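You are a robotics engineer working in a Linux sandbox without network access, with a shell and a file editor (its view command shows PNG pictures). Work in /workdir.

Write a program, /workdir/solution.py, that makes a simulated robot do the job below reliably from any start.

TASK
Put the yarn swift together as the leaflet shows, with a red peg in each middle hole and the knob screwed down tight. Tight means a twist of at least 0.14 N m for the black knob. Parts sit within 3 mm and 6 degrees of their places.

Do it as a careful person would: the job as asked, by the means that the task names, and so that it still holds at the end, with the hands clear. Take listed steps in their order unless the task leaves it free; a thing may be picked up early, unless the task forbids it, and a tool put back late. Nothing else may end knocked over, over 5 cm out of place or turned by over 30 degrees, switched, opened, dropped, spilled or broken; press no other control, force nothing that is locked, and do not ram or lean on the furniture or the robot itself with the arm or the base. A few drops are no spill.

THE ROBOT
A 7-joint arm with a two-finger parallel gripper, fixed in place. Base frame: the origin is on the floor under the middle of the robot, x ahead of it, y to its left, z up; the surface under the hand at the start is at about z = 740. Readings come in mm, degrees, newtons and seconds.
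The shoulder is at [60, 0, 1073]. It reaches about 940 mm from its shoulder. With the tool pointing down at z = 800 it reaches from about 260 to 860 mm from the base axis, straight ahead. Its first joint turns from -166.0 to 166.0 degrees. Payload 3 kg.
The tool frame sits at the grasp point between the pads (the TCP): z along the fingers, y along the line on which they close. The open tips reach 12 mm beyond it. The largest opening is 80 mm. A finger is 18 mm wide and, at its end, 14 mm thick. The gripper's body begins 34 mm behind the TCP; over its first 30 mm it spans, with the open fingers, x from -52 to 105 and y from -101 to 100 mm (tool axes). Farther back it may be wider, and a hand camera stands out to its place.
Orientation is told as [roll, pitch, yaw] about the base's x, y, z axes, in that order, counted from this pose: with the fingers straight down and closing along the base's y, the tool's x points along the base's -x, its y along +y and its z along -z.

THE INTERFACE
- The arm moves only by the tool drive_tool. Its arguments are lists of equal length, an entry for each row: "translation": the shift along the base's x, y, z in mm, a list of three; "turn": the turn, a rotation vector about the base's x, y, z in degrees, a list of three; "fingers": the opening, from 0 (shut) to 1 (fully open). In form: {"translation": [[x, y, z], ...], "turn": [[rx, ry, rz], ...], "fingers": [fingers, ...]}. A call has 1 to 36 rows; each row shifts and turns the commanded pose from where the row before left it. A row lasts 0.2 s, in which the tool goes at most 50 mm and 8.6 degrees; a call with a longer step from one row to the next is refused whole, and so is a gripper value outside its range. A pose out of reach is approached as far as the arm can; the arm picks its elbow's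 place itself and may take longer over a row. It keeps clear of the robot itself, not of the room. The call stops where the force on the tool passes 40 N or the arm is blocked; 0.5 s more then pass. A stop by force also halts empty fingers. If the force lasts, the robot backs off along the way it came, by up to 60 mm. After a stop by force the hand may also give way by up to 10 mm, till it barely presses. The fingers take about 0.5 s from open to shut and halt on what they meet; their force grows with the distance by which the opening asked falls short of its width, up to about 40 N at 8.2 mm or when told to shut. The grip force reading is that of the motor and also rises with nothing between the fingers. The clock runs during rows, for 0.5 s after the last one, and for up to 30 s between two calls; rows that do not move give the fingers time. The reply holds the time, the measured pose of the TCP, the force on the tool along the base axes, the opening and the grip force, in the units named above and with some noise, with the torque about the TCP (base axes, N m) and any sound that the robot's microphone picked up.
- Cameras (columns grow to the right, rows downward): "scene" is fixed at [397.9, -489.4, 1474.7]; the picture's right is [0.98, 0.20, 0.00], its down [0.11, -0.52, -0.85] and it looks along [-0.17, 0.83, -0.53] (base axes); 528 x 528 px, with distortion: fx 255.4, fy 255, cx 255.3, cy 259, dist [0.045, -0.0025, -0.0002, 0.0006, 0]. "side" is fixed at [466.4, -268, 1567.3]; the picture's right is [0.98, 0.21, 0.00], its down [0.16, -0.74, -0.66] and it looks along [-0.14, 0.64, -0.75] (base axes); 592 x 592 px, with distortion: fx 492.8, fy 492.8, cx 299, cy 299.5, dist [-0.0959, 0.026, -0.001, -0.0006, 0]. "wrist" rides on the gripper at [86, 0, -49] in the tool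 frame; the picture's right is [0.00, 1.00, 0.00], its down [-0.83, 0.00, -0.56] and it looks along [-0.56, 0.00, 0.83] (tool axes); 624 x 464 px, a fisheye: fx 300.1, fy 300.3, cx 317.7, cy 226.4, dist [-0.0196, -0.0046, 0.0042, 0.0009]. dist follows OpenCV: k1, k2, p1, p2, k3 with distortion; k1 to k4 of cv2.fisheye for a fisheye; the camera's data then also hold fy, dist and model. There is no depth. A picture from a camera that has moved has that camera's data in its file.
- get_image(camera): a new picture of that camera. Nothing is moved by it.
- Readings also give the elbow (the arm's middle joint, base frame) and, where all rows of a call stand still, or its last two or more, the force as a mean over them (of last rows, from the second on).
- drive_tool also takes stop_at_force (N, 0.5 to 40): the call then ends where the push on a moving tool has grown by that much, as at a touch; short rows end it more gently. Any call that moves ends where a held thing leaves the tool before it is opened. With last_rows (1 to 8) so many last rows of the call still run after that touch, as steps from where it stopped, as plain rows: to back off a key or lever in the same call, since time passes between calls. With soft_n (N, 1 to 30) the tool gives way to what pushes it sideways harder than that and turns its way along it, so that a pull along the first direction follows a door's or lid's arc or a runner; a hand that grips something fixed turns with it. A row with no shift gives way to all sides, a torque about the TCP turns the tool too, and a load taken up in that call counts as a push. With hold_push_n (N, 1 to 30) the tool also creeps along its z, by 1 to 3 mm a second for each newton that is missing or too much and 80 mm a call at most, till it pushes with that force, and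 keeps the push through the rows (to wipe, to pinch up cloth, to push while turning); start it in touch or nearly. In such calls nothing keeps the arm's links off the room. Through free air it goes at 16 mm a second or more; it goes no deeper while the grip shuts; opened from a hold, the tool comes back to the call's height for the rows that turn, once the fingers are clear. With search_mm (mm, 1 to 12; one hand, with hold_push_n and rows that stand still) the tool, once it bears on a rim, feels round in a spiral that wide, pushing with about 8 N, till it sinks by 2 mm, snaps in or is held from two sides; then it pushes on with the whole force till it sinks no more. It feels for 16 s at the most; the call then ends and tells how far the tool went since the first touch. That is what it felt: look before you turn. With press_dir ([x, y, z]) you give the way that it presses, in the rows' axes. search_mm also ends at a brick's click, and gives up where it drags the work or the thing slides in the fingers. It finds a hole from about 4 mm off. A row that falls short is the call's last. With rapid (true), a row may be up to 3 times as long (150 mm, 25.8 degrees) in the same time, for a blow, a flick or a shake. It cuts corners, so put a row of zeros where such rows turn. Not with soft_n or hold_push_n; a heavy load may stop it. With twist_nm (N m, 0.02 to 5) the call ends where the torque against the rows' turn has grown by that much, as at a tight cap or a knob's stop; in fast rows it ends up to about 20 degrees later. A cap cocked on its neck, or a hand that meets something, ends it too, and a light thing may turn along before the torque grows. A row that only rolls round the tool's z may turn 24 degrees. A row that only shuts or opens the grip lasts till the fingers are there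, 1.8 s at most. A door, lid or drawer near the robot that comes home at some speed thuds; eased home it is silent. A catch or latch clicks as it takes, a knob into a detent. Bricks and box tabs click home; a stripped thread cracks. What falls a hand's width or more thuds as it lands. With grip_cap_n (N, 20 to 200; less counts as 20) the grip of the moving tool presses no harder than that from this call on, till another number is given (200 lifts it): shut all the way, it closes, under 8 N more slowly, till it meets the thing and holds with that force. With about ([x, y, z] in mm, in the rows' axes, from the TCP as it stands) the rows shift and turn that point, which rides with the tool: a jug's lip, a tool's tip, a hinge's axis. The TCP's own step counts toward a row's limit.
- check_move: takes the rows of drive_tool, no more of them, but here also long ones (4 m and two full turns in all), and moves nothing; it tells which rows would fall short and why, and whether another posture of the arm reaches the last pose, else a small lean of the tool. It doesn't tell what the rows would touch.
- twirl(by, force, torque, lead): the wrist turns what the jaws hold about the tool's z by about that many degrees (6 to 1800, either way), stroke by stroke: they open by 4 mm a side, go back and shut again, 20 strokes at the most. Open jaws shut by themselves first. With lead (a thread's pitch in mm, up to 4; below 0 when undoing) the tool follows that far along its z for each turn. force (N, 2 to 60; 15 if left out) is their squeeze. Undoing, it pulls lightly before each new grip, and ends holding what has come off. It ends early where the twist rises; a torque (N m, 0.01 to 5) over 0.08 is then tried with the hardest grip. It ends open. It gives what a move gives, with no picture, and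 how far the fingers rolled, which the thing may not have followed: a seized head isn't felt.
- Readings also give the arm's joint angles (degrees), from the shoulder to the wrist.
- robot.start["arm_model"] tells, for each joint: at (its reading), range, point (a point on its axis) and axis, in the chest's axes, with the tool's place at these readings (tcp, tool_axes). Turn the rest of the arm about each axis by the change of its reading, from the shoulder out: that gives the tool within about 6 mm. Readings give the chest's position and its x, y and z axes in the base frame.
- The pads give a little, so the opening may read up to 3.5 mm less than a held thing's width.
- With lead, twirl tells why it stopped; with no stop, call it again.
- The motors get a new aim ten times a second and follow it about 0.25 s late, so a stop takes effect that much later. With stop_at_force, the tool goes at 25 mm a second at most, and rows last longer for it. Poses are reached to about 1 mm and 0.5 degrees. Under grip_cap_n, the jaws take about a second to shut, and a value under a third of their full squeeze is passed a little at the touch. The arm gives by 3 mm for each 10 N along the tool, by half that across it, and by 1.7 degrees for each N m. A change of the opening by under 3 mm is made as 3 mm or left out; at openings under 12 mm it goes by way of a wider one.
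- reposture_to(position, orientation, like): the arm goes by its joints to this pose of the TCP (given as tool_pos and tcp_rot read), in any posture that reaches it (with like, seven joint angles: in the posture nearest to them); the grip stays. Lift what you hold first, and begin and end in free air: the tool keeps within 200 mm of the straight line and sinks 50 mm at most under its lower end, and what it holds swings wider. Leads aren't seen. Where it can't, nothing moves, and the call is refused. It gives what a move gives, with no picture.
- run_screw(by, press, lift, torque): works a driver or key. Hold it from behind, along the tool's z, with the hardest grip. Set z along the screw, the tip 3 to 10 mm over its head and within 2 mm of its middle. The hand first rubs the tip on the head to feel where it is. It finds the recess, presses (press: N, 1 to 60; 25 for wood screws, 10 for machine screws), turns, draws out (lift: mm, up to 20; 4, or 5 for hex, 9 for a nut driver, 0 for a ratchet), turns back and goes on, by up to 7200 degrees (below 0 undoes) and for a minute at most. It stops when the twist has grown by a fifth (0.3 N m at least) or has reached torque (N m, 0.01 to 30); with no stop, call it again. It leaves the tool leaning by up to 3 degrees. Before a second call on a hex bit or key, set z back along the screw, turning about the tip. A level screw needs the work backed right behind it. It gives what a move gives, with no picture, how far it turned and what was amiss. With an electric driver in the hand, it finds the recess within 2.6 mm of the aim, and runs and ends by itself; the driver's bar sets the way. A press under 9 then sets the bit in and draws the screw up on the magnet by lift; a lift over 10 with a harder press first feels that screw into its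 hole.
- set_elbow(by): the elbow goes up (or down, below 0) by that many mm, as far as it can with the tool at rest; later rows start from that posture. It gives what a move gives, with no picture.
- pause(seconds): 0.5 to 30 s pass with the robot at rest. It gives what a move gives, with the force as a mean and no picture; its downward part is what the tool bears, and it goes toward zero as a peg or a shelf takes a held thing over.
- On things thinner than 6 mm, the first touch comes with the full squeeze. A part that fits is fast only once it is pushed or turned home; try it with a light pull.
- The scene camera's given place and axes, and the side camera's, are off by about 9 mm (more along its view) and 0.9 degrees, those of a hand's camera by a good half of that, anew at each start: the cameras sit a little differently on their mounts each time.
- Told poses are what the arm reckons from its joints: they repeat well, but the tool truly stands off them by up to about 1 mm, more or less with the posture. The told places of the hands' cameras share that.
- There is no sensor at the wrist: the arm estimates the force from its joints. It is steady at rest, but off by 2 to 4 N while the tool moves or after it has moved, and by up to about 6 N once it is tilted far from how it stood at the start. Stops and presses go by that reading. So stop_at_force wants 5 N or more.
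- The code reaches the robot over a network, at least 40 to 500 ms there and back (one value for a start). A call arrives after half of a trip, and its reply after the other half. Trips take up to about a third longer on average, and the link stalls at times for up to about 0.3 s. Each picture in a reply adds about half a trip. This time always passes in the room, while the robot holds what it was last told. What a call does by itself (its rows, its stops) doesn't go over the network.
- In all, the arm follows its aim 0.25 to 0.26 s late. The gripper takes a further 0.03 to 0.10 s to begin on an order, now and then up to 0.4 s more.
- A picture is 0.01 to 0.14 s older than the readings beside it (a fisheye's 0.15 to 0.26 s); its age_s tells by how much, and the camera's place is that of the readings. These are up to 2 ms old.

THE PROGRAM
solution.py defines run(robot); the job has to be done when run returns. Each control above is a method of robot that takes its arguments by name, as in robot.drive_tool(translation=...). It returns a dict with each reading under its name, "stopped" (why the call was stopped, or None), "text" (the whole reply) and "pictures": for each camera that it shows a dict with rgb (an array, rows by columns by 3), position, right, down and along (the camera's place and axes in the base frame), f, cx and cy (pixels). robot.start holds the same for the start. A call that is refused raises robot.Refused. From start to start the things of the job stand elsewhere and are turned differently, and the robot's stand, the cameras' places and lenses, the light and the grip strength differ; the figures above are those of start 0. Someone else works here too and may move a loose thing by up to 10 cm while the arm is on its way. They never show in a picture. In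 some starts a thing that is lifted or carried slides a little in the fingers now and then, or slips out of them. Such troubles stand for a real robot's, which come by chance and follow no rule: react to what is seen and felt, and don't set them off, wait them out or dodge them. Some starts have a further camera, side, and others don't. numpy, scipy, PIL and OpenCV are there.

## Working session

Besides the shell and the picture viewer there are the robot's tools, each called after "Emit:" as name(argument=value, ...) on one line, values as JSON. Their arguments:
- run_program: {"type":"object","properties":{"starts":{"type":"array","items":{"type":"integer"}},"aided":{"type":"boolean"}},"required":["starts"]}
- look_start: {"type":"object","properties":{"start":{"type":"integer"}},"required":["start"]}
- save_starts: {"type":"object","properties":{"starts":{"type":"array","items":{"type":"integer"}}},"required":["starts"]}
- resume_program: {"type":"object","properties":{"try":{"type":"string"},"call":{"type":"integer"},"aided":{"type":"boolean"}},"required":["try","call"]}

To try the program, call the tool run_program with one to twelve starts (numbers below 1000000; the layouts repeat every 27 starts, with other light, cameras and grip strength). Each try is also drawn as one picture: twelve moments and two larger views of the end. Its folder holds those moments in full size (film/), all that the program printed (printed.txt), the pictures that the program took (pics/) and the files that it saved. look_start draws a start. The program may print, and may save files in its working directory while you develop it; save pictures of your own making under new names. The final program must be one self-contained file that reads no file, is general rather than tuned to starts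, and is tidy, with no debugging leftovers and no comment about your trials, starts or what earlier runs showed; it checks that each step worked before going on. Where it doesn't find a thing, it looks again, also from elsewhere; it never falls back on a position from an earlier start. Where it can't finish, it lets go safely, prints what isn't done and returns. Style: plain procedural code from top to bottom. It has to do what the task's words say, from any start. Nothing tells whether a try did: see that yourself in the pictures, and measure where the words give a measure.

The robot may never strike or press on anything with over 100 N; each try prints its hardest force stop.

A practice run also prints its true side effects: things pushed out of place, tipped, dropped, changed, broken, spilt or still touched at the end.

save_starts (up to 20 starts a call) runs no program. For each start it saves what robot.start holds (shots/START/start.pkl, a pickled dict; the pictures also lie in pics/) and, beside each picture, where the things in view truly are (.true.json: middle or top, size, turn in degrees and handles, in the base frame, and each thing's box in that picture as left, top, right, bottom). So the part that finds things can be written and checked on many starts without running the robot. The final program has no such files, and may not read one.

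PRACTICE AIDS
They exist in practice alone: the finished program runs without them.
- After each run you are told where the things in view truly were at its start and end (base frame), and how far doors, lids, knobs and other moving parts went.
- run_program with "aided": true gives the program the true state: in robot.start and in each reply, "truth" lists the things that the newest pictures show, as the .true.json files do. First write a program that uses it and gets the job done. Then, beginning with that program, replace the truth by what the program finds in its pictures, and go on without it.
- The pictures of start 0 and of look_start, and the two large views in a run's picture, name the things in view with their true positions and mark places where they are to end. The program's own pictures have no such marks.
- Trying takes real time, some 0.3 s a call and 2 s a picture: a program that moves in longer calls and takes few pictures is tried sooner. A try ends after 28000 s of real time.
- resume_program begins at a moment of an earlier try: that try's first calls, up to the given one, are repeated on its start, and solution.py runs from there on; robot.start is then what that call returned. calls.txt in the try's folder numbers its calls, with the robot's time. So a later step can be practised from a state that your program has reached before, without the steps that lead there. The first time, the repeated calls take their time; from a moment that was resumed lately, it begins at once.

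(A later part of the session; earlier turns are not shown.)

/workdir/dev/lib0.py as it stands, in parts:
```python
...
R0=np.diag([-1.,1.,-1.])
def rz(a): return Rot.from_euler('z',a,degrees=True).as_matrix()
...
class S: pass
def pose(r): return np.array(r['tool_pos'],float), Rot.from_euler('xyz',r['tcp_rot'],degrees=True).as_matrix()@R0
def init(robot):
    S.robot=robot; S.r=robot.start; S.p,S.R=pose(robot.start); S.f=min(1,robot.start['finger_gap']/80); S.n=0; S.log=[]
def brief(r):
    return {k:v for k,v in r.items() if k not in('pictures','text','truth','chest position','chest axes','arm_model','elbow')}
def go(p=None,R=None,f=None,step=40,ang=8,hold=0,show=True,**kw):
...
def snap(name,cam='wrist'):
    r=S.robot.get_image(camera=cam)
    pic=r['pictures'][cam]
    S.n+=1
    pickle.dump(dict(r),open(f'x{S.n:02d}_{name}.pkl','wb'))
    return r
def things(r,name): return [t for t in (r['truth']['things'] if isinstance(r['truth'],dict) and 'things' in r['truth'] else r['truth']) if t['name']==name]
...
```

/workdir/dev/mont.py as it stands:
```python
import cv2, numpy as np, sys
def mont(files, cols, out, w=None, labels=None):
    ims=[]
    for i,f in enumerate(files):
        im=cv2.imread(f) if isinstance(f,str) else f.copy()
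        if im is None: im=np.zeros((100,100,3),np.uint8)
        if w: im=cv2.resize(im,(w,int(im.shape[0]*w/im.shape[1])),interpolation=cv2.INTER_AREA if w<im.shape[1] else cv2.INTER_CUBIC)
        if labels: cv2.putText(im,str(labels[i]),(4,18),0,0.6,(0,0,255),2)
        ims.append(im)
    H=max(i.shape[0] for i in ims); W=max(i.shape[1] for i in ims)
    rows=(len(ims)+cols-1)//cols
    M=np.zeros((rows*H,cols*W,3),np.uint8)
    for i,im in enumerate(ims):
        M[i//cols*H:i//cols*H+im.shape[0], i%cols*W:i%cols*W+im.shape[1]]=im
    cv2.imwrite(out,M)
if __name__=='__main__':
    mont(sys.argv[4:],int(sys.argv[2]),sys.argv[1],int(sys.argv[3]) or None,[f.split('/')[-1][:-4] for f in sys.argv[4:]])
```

```bash
cd /workdir; ls runs/003_start0 runs/003_start0/*/; tail -n +2 runs/003_start0/printed.txt | cut -c1-420 | head -50; cat runs/003_start0/calls.txt | cut -c1-200| head -8; python3 dev/mont.py view/a.png 3 0 $(ls runs/003_start0/pics/*wrist.png | tail -9)
```

```text
runs/003_start0:
calls.txt
film
film.png
pics
printed.txt
solution.py
x01_a.pkl
x02_leaf.pkl
x03_foot.pkl
x04_foot2.pkl
x05_collar.pkl
x06_knob.pkl
x07_dark.pkl
x08_dark2.pkl
x09_pale2.pkl
x10_pale.pkl
x11_pegs.pkl

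runs/003_start0/film/:
00_0s.png
01_5s.png
02_5s.png
03_12s.png
04_18s.png
05_18s.png
06_24s.png
07_24s.png
08_31s.png
09_36s.png
10_36s.png
11_40s.png

runs/003_start0/pics/:
000_scene.json
000_scene.png
000_side.json
000_side.png
000_wrist.json
000_wrist.png
002_wrist.json
002_wrist.png
006_wrist.json
006_wrist.png
008_wrist.json
008_wrist.png
012_wrist.json
012_wrist.png
015_wrist.json
015_wrist.png
019_wrist.json
019_wrist.png
023_wrist.json
023_wrist.png
025_wrist.json
025_wrist.png
028_wrist.json
028_wrist.png
030_wrist.json
030_wrist.png
034_wrist.json
034_wrist.png
go [ 348.9  367.  1062.2] {'stopped': None, 'clock': 0.9, 'tool_pos': [348.8, 367.3, 1062.0], 'tcp_rot': [0.0, 0.0, -0.1], 'wrist_force': [-0.6, -1.1, 0.9], 'wrist_torque': [-0.01, 0.02, 0.07], 'finger_gap': 80.1, 'finger_force': 0.0, 'joint angles': [50.6, -13.1, 1.2, 134.6, 0.3, 58.5, 51.7], "joints allow a turn about the tool's z of": [70.0, -270.0]}
clock: 0.9
tool_pos: [348.8, 367.3, 1062.0]
tcp_rot: [0.0, 0.0, -0.1]
wrist_force: [-0.6, -1.1, 0.9]
wrist_torque: [-0.01, 0.02, 0.07]
finger_gap: 80.1
finger_force: 0.0
joint angles: [50.6, -13.1, 1.2, 134.6, 0.3, 58.5, 51.7]
elbow: [64.0, 7.8, 1399.0]
joints allow a turn about the tool's z of: [70.0, -270.0]
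chest position: [-0.1, 0.1, 1072.9]
chest axes: [[1.0, 0.0, 0.0], [0.0, 1.0, 0.0], [0.0, 0.0, 1.0]]
[]
taken
['stopped', 'text', 'taken', 'truth', 'pictures']
go [ 400.  480. 1000.] {'stopped': None, 'clock': 3.4, 'tool_pos': [400.0, 479.8, 1000.4], 'tcp_rot': [0.2, 0.1, 45.0], 'wrist_force': [-0.4, -0.1, -0.2], 'wrist_torque': [-0.11, -0.08, 0.09], 'finger_gap': 80.1, 'finger_force': 0.1, 'joint angles': [51.7, 11.1, 3.1, 115.1, -0.5, 54.0, 9.9], "joints allow a turn about the tool's z of": [110.0, -220.0]}
go [ 480.5  633.9 1076.2] {'stopped': None, 'clock': 5.3, 'tool_pos': [479.9, 634.0, 1076.4], 'tcp_rot': [0.2, -9.6, 43.8], 'wrist_force': [-0.9, 0.4, -0.5], 'wrist_torque': [-0.11, 0.07, -0.01], 'finger_gap': 80.1, 'finger_force': 0.1, 'joint angles': [54.5, 34.7, 3.5, 70.3, -4.5, 65.7, 14.9], "joints allow a turn about the tool's z of": [110.0, -240.0]}
go [397.2 499.2 883.9] {'stopped': None, 'clock': 8.0, 'tool_pos': [396.9, 498.9, 882.9], 'tcp_rot': [0.0, -10.0, 45.2], 'wrist_force': [0.1, 0.5, 1.1], 'wrist_torque': [-0.02, 0.06, 0.13], 'finger_gap': 80.1, 'finger_force': 0.1, 'joint angles': [54.6, 21.2, 1.4, 123.6, -5.5, 25.5, 15.4], "joints allow a turn about the tool's z of": [150.0, -260.0]}
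go [397.2 499.2 983.9] {'stopped': None, 'clock': 9.9, 'tool_pos': [397.2, 498.6, 983.1], 'tcp_rot': [0.0, -9.9, 45.2], 'wrist_force': [-1.0, -0.2, -0.6], 'wrist_torque': [-0.21, -0.08, 0.03], 'finger_gap': 80.1, 'finger_force': 0.0, 'joint angles': [53.4, 10.7, 2.9, 121.3, -3.9, 38.4, 13.9], "joints allow a turn about the tool's z of": [110.0, -230.0]}
go [447.7 549.7 851.6] {'stopped': None, 'clock': 11.7, 'tool_pos': [447.3, 549.6, 851.0], 'tcp_rot': [0.1, 20.3, 45.2], 'wrist_force': [0.3, -2.1, -1.1], 'wrist_torque': [0.13, 0.12, 0.11], 'finger_gap': 80.1, 'finger_force': 0.1, 'joint angles': [51.1, 49.5, 4.1, 73.7, 0.1, 76.9, 9.1], "joints allow a turn about the tool's z of": [120.0, -240.0]}
go [447.7 549.7 911.6] {'stopped': None, 'clock': 13.4, 'tool_pos': [447.2, 549.9, 910.7], 'tcp_rot': [0.1, 20.1, 45.2], 'wrist_force': [0.3, -1.1, -0.9], 'wrist_torque': [-0.08, 0.18, 0.08], 'finger_gap': 80.1, 'finger_force': 0.0, 'joint angles': [50.8, 44.9, 4.5, 72.7, 0.1, 82.3, 9.4], "joints allow a turn about the tool's z of": [120.0, -240.0]}
go [301.2 428.2 813.8] {'stopped': None, 'clock': 15.6, 'tool_pos': [300.6, 428.0, 813.2], 'tcp_rot': [0.0, 0.1, 45.0], 'wrist_force': [0.1, 0.8, -0.1], 'wrist_torque': [-0.21, 0.17, 0.19], 'finger_gap': 80.1, 'finger_force': 0.0, 'joint angles': [57.0, 19.2, 3.2, 138.6, -2.8, 22.4, 17.7], "joints allow a turn about the tool's z of": [150.0, -270.0]}
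go [287.2 598.2 890. ] {'stopped': None, 'clock': 17.9, 'tool_pos': [287.3, 597.8, 889.7], 'tcp_rot': [-0.2, 0.3, 44.9], 'wrist_force': [-0.5, -0.6, -0.9], 'wrist_torque': [-0.17, -0.01, 0.11], 'finger_gap': 80.1, 'finger_force': 0.0, 'joint angles': [63.7, 28.7, 5.9, 106.6, -4.0, 45.3, 26.8], "joints allow a turn about the tool's z of": [120.0, -260.0]}
go [287.2 598.2 830. ] {'stopped': None, 'clock': 19.2, 'tool_pos': [287.6, 598.4, 830.4], 'tcp_rot': [0.0, 0.1, 45.0], 'wrist_force': [0.0, -0.7, -0.6], 'wrist_torque': [-0.03, 0.1, 0.05], 'finger_gap': 80.1, 'finger_force': 0.0, 'joint angles': [65.5, 34.8, 3.9, 106.5, -3.5, 38.9, 26.4], "joints allow a turn about the tool's z of": [120.0, -260.0]}
go [ 58.8 622.5 885. ] {'stopped': None, 'clock': 22.5, 'tool_pos': [59.3, 622.0, 884.8], 'tcp_rot': [0.1, -0.1, 62.0], 'wrist_force': [-0.2, -0.1, -0.8], 'wrist_torque': [-0.15, 0.15, 0.11], 'finger_gap': 80.1, 'finger_force': 0.1, 'joint angles': [78.4, 26.9, 12.3, 111.2, -8.0, 42.6, 33.3], "joints allow a turn about the tool's z of": [100.0, -270.0]}
go [ 58.8 622.5 825. ] {'stopped': None, 'clock': 24.5, 'tool_pos': [58.4, 621.9, 824.9], 'tcp_rot': [0.1, -0.1, 62.0], 'wrist_force': [0.7, 0.0, -0.5], 'wrist_torque': [0.03, 0.0, -0.05], 'finger_gap': 80.1, 'finger_force': 0.1, 'joint angles': [79.3, 33.5, 11.1, 110.9, -10.2, 36.4, 34.8], "joints allow a turn about the tool's z of": [110.0, -270.0]}
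go [ 65.3 634.8 925.9] {'stopped': None, 'clock': 26.7, 'tool_pos': [65.2, 634.5, 925.4], 'tcp_rot': [0.1, 25.0, 62.1], 'wrist_force': [1.1, -2.3, -0.7], 'wrist_torque': [0.12, 0.05, 0.01], 'finger_gap': 80.1, 'finger_force': 0.0, 'joint angles': [73.8, 39.1, 16.7, 82.7, 0.7, 81.9, 26.7], "joints allow a turn about the tool's z of": [100.0, -260.0]}
go [474.6 210.3 925.9] {'stopped': None, 'clock': 31.0, 'tool_pos': [474.3, 209.7, 925.3], 'tcp_rot': [0.2, 25.1, 52.1], 'wrist_force': [-2.0, -0.4, -0.7], 'wrist_torque': [-0.05, 0.0, 0.16], 'finger_gap': 80.1, 'finger_force': 0.2, 'joint angles': [36.7, 10.8, -6.7, 125.4, -8.4, 67.6, -17.4], "joints allow a turn about the tool's z of": [140.0, -190.0]}
go [466.  199.3 825. ] {'stopped': None, 'clock': 33.1, 'tool_pos': [467.0, 199.0, 825.8], 'tcp_rot': [0.1, -0.1, 51.9], 'wrist_force': [-0.6, -0.2, -0.2], 'wrist_torque': [-0.28, 0.14, 0.05], 'finger_gap': 80.1, 'finger_force': 0.1, 'joint angles': [33.7, 13.1, -6.9, 146.2, 4.8, 20.8, -29.4], "joints allow a turn about the tool's z of": [190.0, -230.0]}
go [634.8 292.8 975.4] {'stopped': None, 'clock': 36.1, 'tool_pos': [634.7, 292.8, 975.4], 'tcp_rot': [0.0, 0.2, 83.0], 'wrist_force': [-0.5, -0.5, -0.2], 'wrist_torque': [-0.11, 0.0, 0.14], 'finger_gap': 80.1, 'finger_force': 0.1, 'joint angles': [28.8, 22.1, -2.0, 102.8, 0.7, 55.2, -56.4], "joints allow a turn about the tool's z of": [200.0, -160.0]}
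go [634.8 292.8 915.4] {'stopped': None, 'clock': 37.4, 'tool_pos': [635.1, 292.0, 915.6], 'tcp_rot': [-0.1, 0.2, 83.0], 'wrist_force': [-0.4, -1.3, 0.3], 'wrist_torque': [-0.12, 0.05, -0.11], 'finger_gap': 80.1, 'finger_force': 0.1, 'joint angles': [28.4, 26.9, -1.6, 105.1, 0.7, 48.2, -56.4], "joints allow a turn about the tool's z of": [200.0, -180.0]}
go [ 634.8  292.8 1015.4] {'stopped': None, 'clock': 39.3, 'tool_pos': [634.4, 291.8, 1014.8], 'tcp_rot': [0.0, 0.2, 83.0], 'wrist_force': [0.0, 0.6, -0.5], 'wrist_torque': [-0.19, 0.04, 0.21], 'finger_gap': 80.1, 'finger_force': 0.1, 'joint angles': [27.9, 19.5, -1.0, 100.7, 0.2, 60.0, -56.1], "joints allow a turn about the tool's z of": [180.0, -160.0]}
{'stopped': None, 'text': 'would fall short: row 1 (row 1: the arm is stretched; short by 239.0 mm and 0.0 degrees; no clear posture reaches the last pose from here)', 'would fall short': 'row 1 (row 1: the arm is stretched; short by 239.0 mm and 0.0 degrees; no clear posture reaches the last pose from here)', 'truth': [{'name': 'swift foot', 'centre': [425.0, 527.0, 781.0], 'size': [140.0, 140.0, 81.0], 'yaw': -67.0
1 0.9 s drive_tool
2 1.2 s get_image
3 3.4 s drive_tool
4 5.3 s drive_tool
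5 5.6 s get_image
6 8.0 s drive_tool
7 8.3 s get_image
8 9.9 s drive_tool
```

View /workdir/view/a.png

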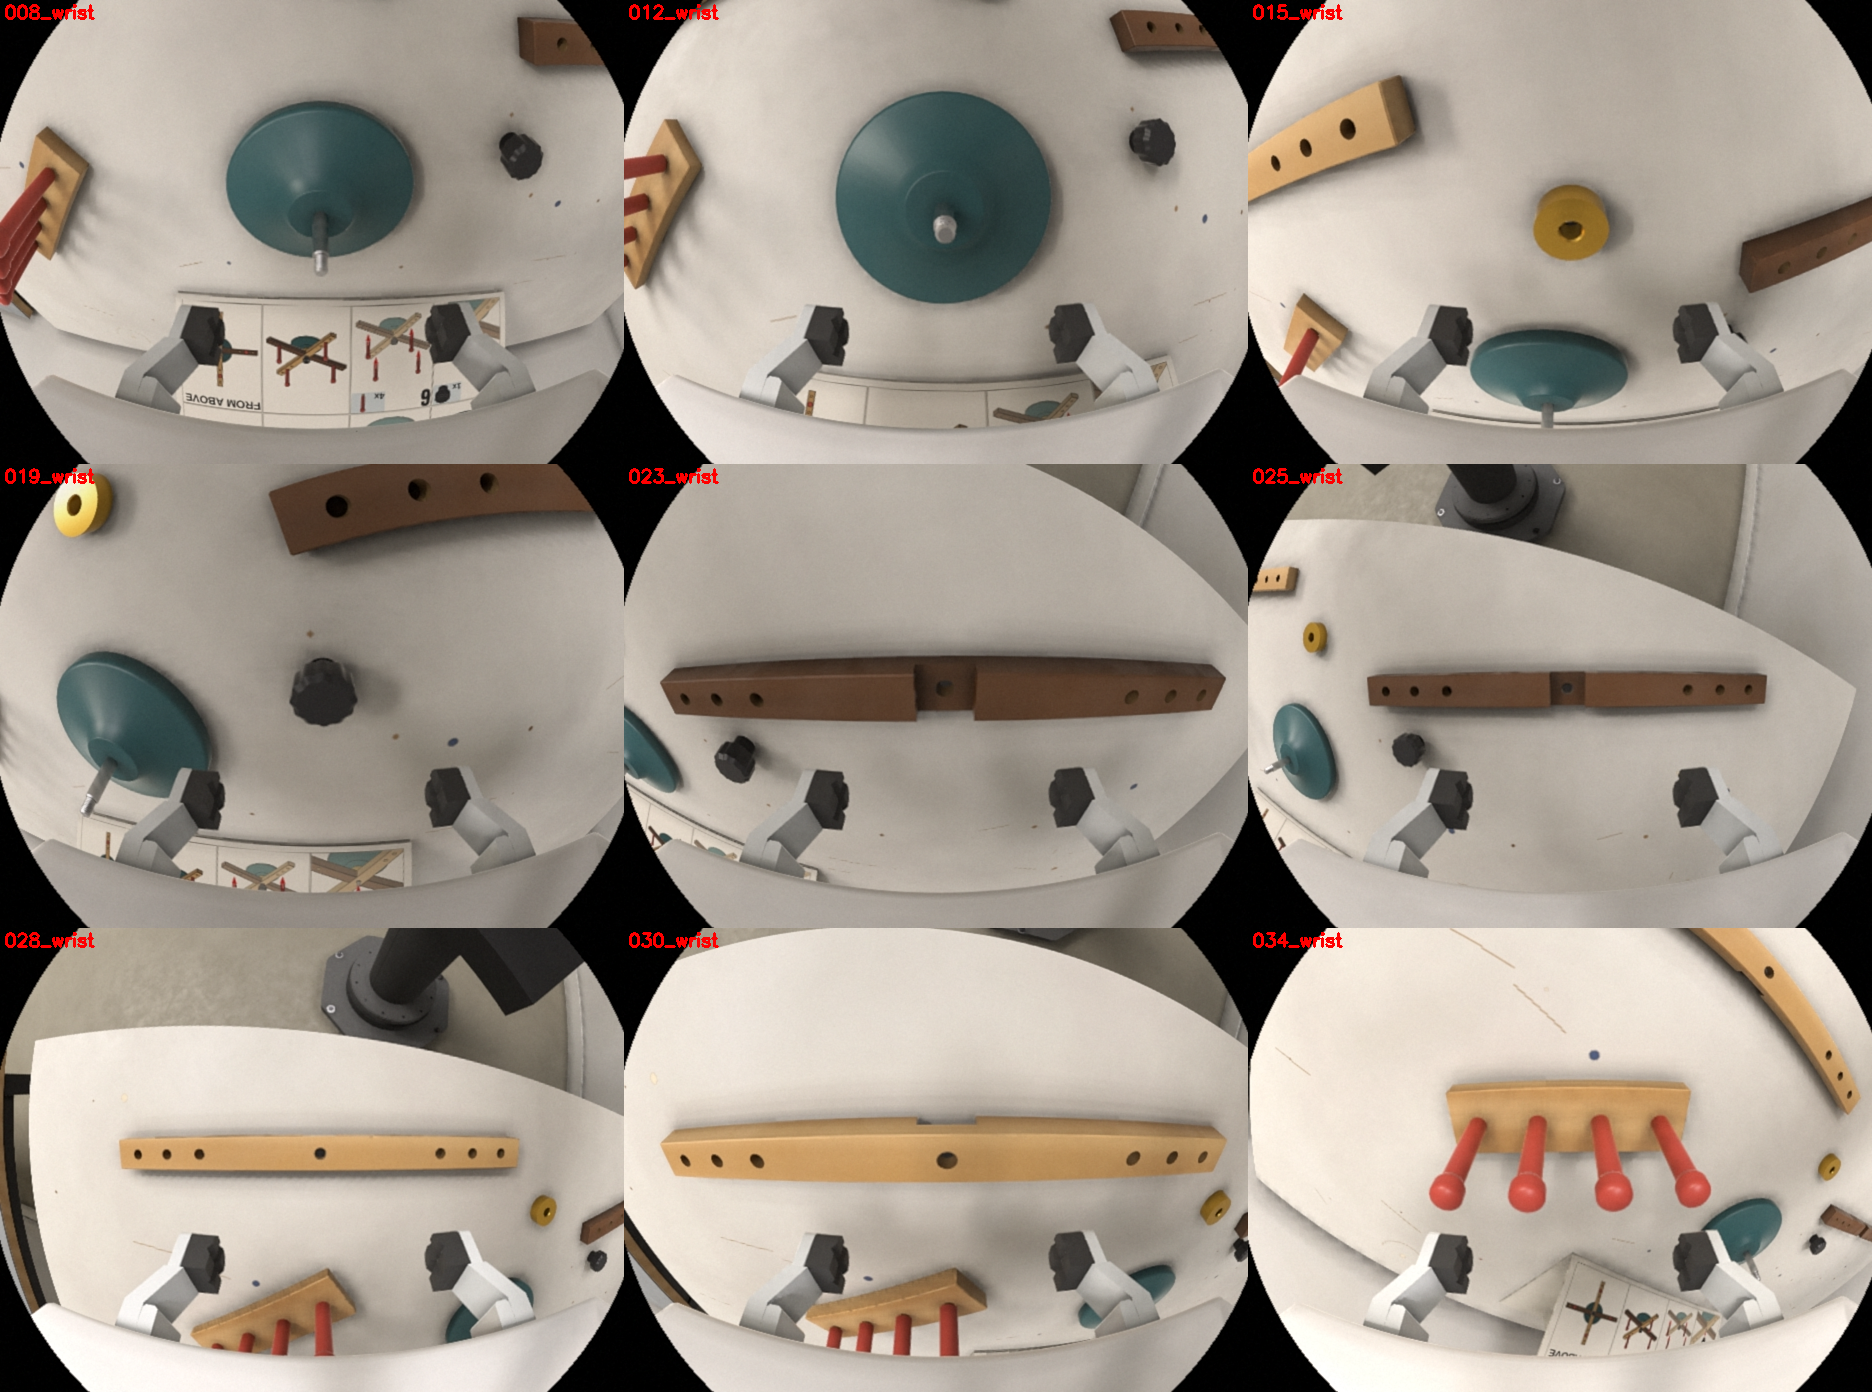

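```bash
cd /workdir; cat > dev/cam.py <<'E'
import numpy as np, cv2, pickle
def project(pic,P):
    P=np.asarray(P,float); d=P-pic['position']
    x,y,z=d@pic['right'],d@pic['down'],d@pic['along']
    k=pic['dist']
    if pic['model']=='fisheye':
        r=np.hypot(x,y)+1e-12; t=np.arctan2(r,z); t2=t*t
        s=t*(1+t2*(k[0]+t2*(k[1]+t2*(k[2]+t2*k[3]))))/r
        return np.stack([pic['cx']+pic['f']*x*s,pic['cy']+pic['fy']*y*s],-1)
    x,y=x/z,y/z; r2=x*x+y*y; s=1+r2*(k[0]+r2*(k[1]+r2*k[4]))
    return np.stack([pic['cx']+pic['f']*(x*s+2*k[2]*x*y+k[3]*(r2+2*x*x)),pic['cy']+pic['fy']*(y*s+k[2]*(r2+2*y*y)+2*k[3]*x*y)],-1)
def ray(pic,uv):
    uv=np.asarray(uv,float); x=(uv[...,0]-pic['cx'])/pic['f']; y=(uv[...,1]-pic['cy'])/pic['fy']; k=pic['dist']
    r=np.hypot(x,y)+1e-12; t=r.copy()
    for _ in range(6):
        t2=t*t; t=r/(1+t2*(k[0]+t2*(k[1]+t2*(k[2]+t2*k[3]))))
    s=np.sin(t)/r
    return (x*s)[...,None]*pic['right']+(y*s)[...,None]*pic['down']+np.cos(t)[...,None]*pic['along']
def onplane(pic,uv,z):
    d=ray(pic,uv); return pic['position']+d*((z-pic['position'][2])/d[...,2])[...,None]
def ortho(pic,c,u,v,w,h,res):
    a=(np.arange(int(w/res))-(int(w/res)-1)/2)*res; b=(np.arange(int(h/res))-(int(h/res)-1)/2)*res
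    P=np.array(c,float)+a[None,:,None]*np.array(u)+b[:,None,None]*np.array(v)
    m=project(pic,P).astype(np.float32)
    return cv2.remap(pic['rgb'],m[...,0],m[...,1],cv2.INTER_CUBIC)
def load(f): 
    d=pickle.load(open(f,'rb')); return d['pictures']['wrist']
def grid(im,res,step=10):
    im=im.copy(); h,w=im.shape[:2]
    for k in range(-40,41):
        x=int(round((w-1)/2+k*step/res)); y=int(round((h-1)/2+k*step/res))
        L=14 if k%5==0 else 6
        cv2.line(im,(x,0),(x,L),(0,0,255),1); cv2.line(im,(0,y),(L,y),(0,0,255),1)
    return im
E
python3 - <<'E'
import sys; sys.path.insert(0,'dev')
from cam import *
D='runs/003_start0/'
p=load(D+'x02_leaf.pkl')
n=np.array([np.cos(np.radians(44)),np.sin(np.radians(44)),0]); u=np.array([n[1],-n[0],0]); 
tl=np.arctan2(193,265); up=np.array([0,0,1])*np.cos(tl)+n*np.sin(tl)
a=ortho(p,[579,729,873],u,-up,440,340,0.4)
cv2.imwrite('view/a.png',a[...,::-1])
E
```

```text
(no output)
```

View /workdir/view/a.png

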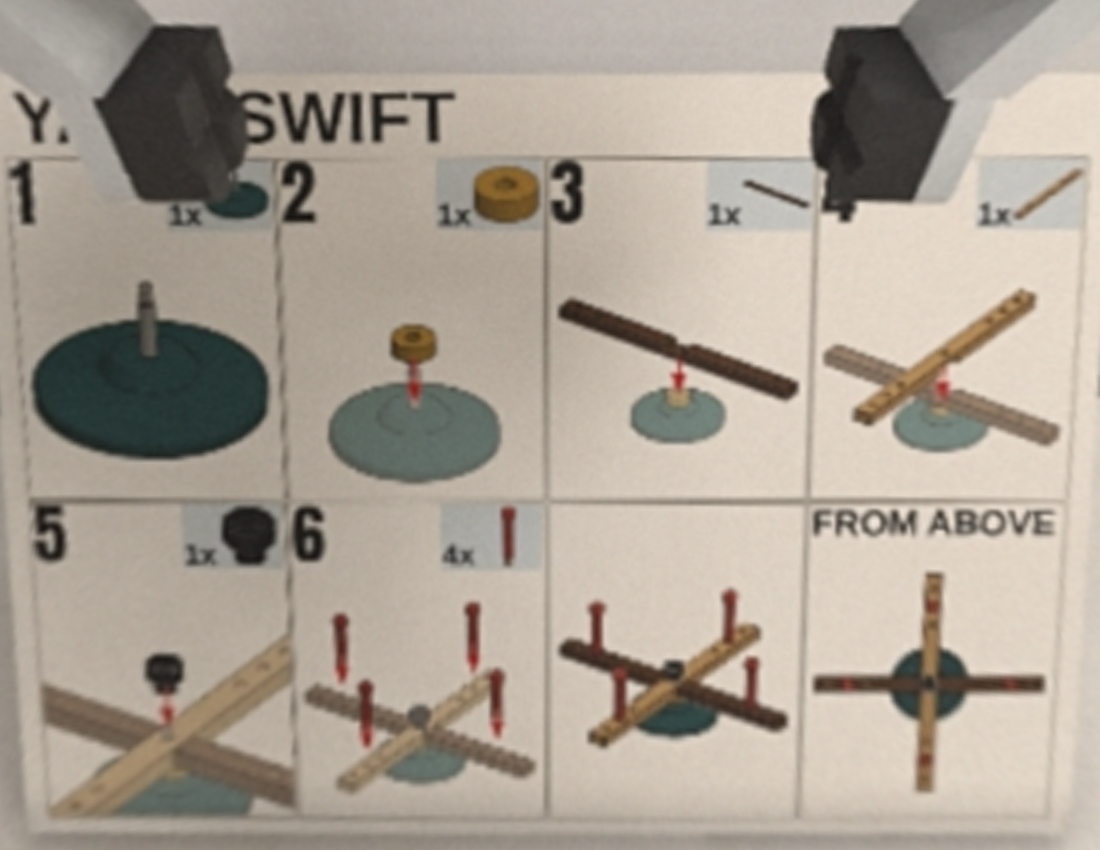

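View /workdir/runs/003_start0/film.png

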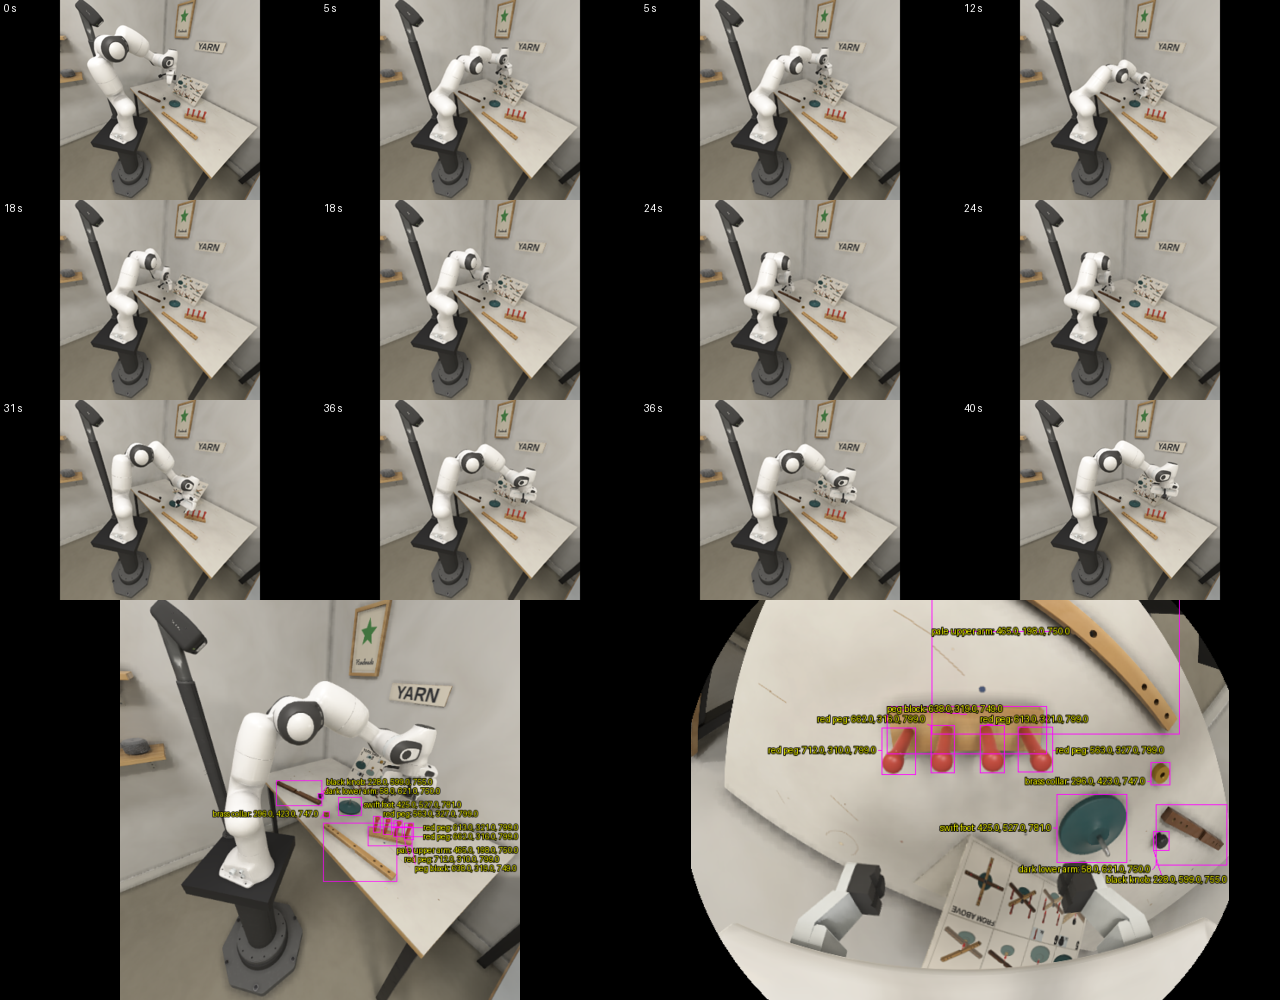

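```bash
cd /workdir; python3 - <<'E'
import sys; sys.path.insert(0,'dev')
from cam import *
from mont import mont
D='runs/003_start0/'
def dirv(a): a=np.radians(a); return np.array([np.cos(a),np.sin(a),0])
Z=np.array([0,0,1.])
p=load(D+'x09_pale2.pkl'); a=grid(ortho(p,[465,198,760],dirv(-38),dirv(-128),440,60,0.25),0.25)
p=load(D+'x08_dark2.pkl'); b=grid(ortho(p,[58,621,760],dirv(-28),dirv(-118),440,60,0.25),0.25)
p=load(D+'x07_dark.pkl'); c1=grid(ortho(p,[58,621,760],dirv(-28),dirv(-118),60,60,0.15),0.15)
p=load(D+'x10_pale.pkl'); c2=grid(ortho(p,[465,198,760],dirv(-38),dirv(-128),60,60,0.15),0.15)
p=load(D+'x05_collar.pkl'); c3=grid(ortho(p,[296,423,754],dirv(-45),dirv(-135),60,60,0.15),0.15)
p=load(D+'x06_knob.pkl'); c4=grid(ortho(p,[286,597,770],dirv(-45),dirv(-135),60,60,0.15),0.15)
p=load(D+'x03_foot.pkl'); d1=grid(ortho(p,[425,527,790],dirv(-45),-Z,60,100,0.15),0.15)
p=load(D+'x06_knob.pkl'); 
v=np.array([425,527,0])-p['position']; az=np.degrees(np.arctan2(v[1],v[0])); d2=grid(ortho(p,[425,527,790],dirv(az-90),-Z,60,100,0.15),0.15)
p=load(D+'x07_dark.pkl'); v=np.array([228,599,0])-p['position']; az=np.degrees(np.arctan2(v[1],v[0])); d3=grid(ortho(p,[228,599,760],dirv(az-90),-Z,60,100,0.15),0.15)
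p=load(D+'x11_pegs.pkl'); d4=grid(ortho(p,[613,321,810],dirv(-7),-Z,75,125,0.1875),0.1875)
W=a.shape[1]
def row(l): 
    r=np.hstack(l); return np.pad(r,((0,0),(0,W-r.shape[1]),(0,0)))
cv2.imwrite('view/a.png',np.vstack([a,b,row([c1,c2,c3,c4]),row([d1,d2,d3,d4])])[...,::-1])
E
```

```text
(no output)
```

View /workdir/view/a.png

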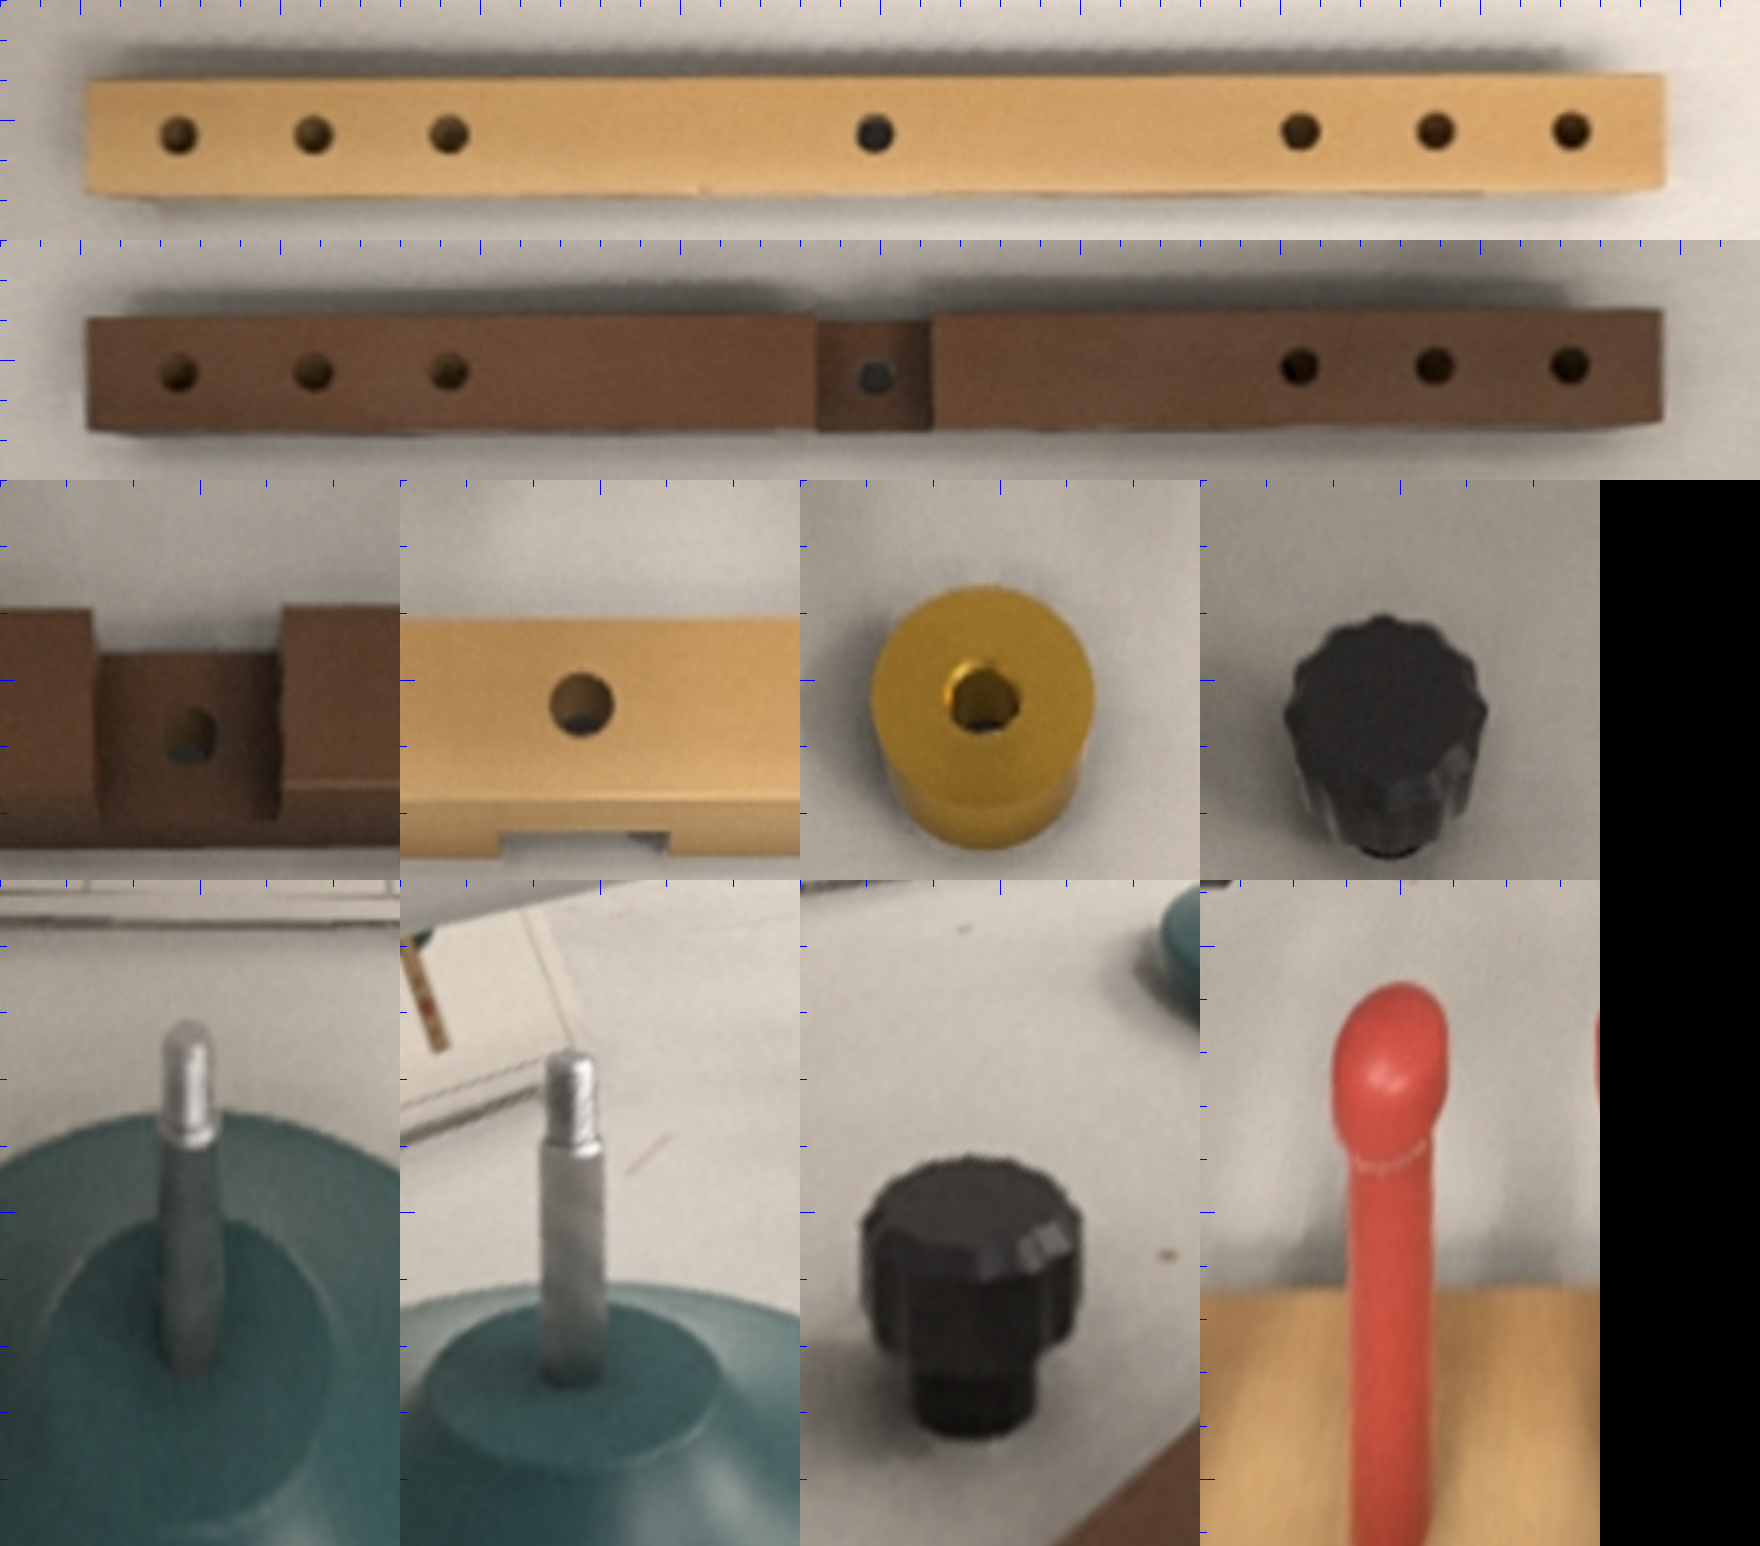

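```bash
cd /workdir; python3 - <<'E'
s=open('dev/lib0.py').read()
s=s.replace("""    return {k:v for k,v in r.items() if k not in('pictures','text','truth','chest position','chest axes','arm_model','elbow')}""",
"""    ks=('clock','tool_pos','tcp_rot','wrist_force','wrist_torque','finger_gap','finger_force')
    ex={k:v for k,v in r.items() if k not in ks+('pictures','text','truth','chest position','chest axes','arm_model','elbow','joint angles',"joints allow a turn about the tool's z of") and v is not None}
    return ' '.join(str(r.get(k)).replace(' ','') for k in ks)+(' '+str(ex) if ex else '')""")
s+='''
def fine(p,R=None,n=3):
    R=S.R if R is None else R
    go(p,R)
    for i in range(n):
        q,Q=pose(S.r); e=np.array(p)-q; w=Rot.from_matrix(R@Q.T).as_rotvec(degrees=True)
        if np.abs(e).max()<0.25 and np.abs(w).max()<0.15: break
        go(S.p+e,Rot.from_rotvec(w,degrees=True).as_matrix()@S.R)
def tr(name,cam='side',i=0):
    r=snap(name.split()[-1],cam); t=things(r,name); print('  truth',[(x['centre'],x['yaw'],x['tilt']) for x in t]); 
    return (np.array(t[i]['centre']),t[i]['yaw']) if t else (None,None)
def dv(a): a=np.radians(a); return np.array([np.cos(a),np.sin(a),0])
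def at(p,z): return np.array([p[0],p[1],z])
'''
open('dev/lib0.py','w').write(s)
E
cat dev/lib0.py > solution.py; cat >> solution.py <<'E'
def run(robot):
    init(robot)
    F=np.array(things(robot.start,'swift foot')[0]['centre'])
    c=np.array(things(robot.start,'brass collar')[0]['centre'])
    go(at(c,830),rz(45)@R0)
    c,_=tr('brass collar','wrist')
    go(at(c,790)); fine(at(c,757)); tr('brass collar','wrist')
    go(f=0); go(S.p+[0,0,30]); tr('brass collar','wrist')
    go(at(c,860)); go(at(F,860)); fine(at(F,843)); tr('brass collar','wrist')
    go(at(F,785),step=4,stop_at_force=8); tr('brass collar','wrist')
    go(f=0.6); go(at(F,900)); tr('brass collar','wrist')
    for name,yaw2 in(('dark lower arm',0),('pale upper arm',90)):
        c,y=tr(name,'side')
        if name[0]=='d': y=(y+90)%180-90
        else: y=(y+90)%180-90
        g=c+dv(y)*30
        go(at(g,900),rz(y)@R0,f=0.8); go(at(g,800)); c,y2=tr(name,'wrist'); g=c+dv(y)*30
        fine(at(g,755)); go(f=0); go(S.p+[0,0,30]); tr(name,'wrist')
        go(at(g,900)); g=F+dv(yaw2)*30
        go(at(g,900),rz(yaw2)@R0); fine(at(g,841)); tr(name,'wrist')
        go(at(g,795),step=4,stop_at_force=8); tr(name,'wrist')
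        go(f=0.7); go(at(g,900)); tr(name,'wrist')
E
```

```text
(no output)
```

Emit:
run_program(starts=[0], aided=true)

```text
start 0: the program ran to its end; ended at 83 s after 69 calls; force stops 0; side effects: none; picture: runs/004_start0/film.png
truly, at the start (base frame, mm): swift foot middle [425.0, 527.0, 781.0], turned -67.0 degrees; brass collar middle [296.0, 423.0, 747.0], turned 20.0 degrees; dark lower arm middle [58.0, 621.0, 750.0], turned -28.0 degrees; pale upper arm middle [465.0, 198.0, 750.0], turned -38.0 degrees; red peg middle [563.0, 327.0, 799.0], turned -7.0 degrees; red peg middle [613.0, 321.0, 799.0], turned -7.0 degrees; red peg middle [662.0, 316.0, 799.0], turned -7.0 degrees; red peg middle [712.0, 310.0, 799.0], turned -7.0 degrees; black knob middle [286.0, 597.0, 755.0], turned -119.0 degrees; peg block middle [638.0, 319.0, 749.0], turned -7.0 degrees
truly, at the end (base frame, mm): swift foot middle [425.0, 527.0, 781.0], turned -67.0 degrees; brass collar middle [425.0, 527.0, 781.0], turned 20.0 degrees; dark lower arm middle [425.0, 527.0, 798.0], turned 0.0 degrees; pale upper arm middle [425.0, 527.0, 798.0], turned 90.0 degrees; red peg middle [563.0, 327.0, 799.0], turned -7.0 degrees; red peg middle [613.0, 321.0, 799.0], turned -7.0 degrees; red peg middle [662.0, 316.0, 799.0], turned -7.0 degrees; red peg middle [712.0, 310.0, 799.0], turned -7.0 degrees; black knob middle [286.0, 597.0, 755.0], turned -119.0 degrees; leaflet middle [579.0, 729.0, 873.0], turned -46.0 degrees; peg block middle [638.0, 319.0, 749.0], turned -7.0 degrees
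 [([425.0, 527.0, 798.0], 0.0, 0)]
  truth [([465.0, 198.0, 750.0], -38.0, 0)]
go [488.6 179.5 900. ] 57.5 [487.9,179.4,901.1] [0.3,0.1,-37.8] [-0.2,-0.1,0.4] [-0.2,0.04,0.07] 64.0 0.0
go [488.6 179.5 800. ] 58.9 [488.1,179.7,800.4] [0.3,0.1,-37.7] [-0.5,-0.2,0.8] [-0.15,0.08,0.29] 64.0 0.1
  truth [([465.0, 198.0, 750.0], -38.0, 0)]
go [488.6 179.5 755. ] 60.6 [487.5,180.2,755.9] [0.2,0.1,-37.7] [0.5,0.5,0.2] [-0.27,0.04,0.23] 64.0 0.0
go [489.8 178.9 754.1] 61.7 [488.8,179.2,755.2] [0.2,0.1,-38.2] [-0.1,1.2,0.3] [-0.39,0.05,0.15] 64.0 0.0
go [489.6 179.2 753.9] 62.7 [488.7,179.2,755.3] [-0.1,-0.3,-38.2] [0.0,0.3,0.3] [-0.11,0.13,0.13] 64.0 0.1
go [489.6 179.5 753.6] 63.7 [488.6,179.3,755.2] [-0.1,-0.3,-37.7] [0.1,0.3,0.4] [-0.18,0.12,0.07] 64.0 0.0
go [489.6 179.5 753.6] 65.1 [488.6,179.2,754.0] [0.2,0.0,-37.7] [-0.3,0.5,-0.5] [-0.03,-0.01,0.15] 29.9 40.1 {'mean force': [-0.1, 0.31, -0.1]}
go [489.6 179.5 783.6] 66.2 [487.3,179.9,784.4] [-0.2,0.2,-37.6] [0.6,0.1,-1.4] [-0.21,0.03,0.16] 29.9 39.9
  truth [([465.0, 198.0, 780.0], -38.0, 0)]
go [488.6 179.5 900. ] 68.1 [487.5,179.8,901.7] [-0.1,0.1,-37.7] [0.7,0.1,-1.9] [-0.07,-0.01,0.0] 29.9 39.5
go [425. 557. 900.] 72.3 [423.8,557.3,901.1] [0.2,0.0,90.0] [-1.1,-0.8,-1.5] [0.03,-0.12,0.17] 29.9 40.2
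go [425. 557. 841.] 73.5 [424.4,557.4,842.5] [0.1,-0.1,90.0] [-0.4,0.0,-1.7] [-0.29,0.01,0.08] 29.9 39.9
go [425.6 556.6 839.5] 74.6 [423.9,556.5,840.1] [0.2,0.0,90.0] [-1.0,0.2,-0.9] [-0.24,0.01,0.14] 29.9 39.8
go [426.7 557.1 840.4] 75.6 [425.5,557.3,841.5] [0.2,0.0,90.0] [-1.0,0.3,-1.2] [-0.2,0.0,0.13] 29.9 40.0
go [426.2 556.8 839.9] 76.6 [425.0,556.8,841.0] [-0.3,-0.1,90.0] [-0.3,0.2,-1.2] [-0.21,0.0,0.16] 29.9 40.1
  truth [([424.0, 529.0, 837.0], 90.0, 0)]
go [425. 557. 795.] 79.3 [424.6,556.8,824.4] [-0.3,-0.1,90.0] [-0.3,-1.0,-0.7] [-0.14,-0.04,0.12] 29.9 40.2 {'stopped': "stopped in row 7: the force on the tool changed by as much as was asked; the commanded pose now lies on the row's line, as far along as the tool got", 'stopped in row 7': "the force on the tool changed by as much as was asked; the commanded pose now lies on the row's line, as far along as the tool got"}
  truth [([423.0, 529.0, 821.0], 90.0, 1)]
go [424.6 556.8 824.4] 81.4 [424.7,556.9,824.6] [-0.3,-0.2,90.0] [-0.4,-0.6,0.4] [-0.15,-0.05,0.15] 56.1 0.1 {'mean force': [-0.27, -0.8, 0.18]}
go [425. 557. 900.] 82.7 [424.9,557.2,900.8] [-0.3,-0.2,90.0] [0.2,-1.0,-2.0] [-0.08,0.22,0.19] 56.1 0.0
  truth [([425.0, 527.0, 798.0], 90.0, 0)]
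```

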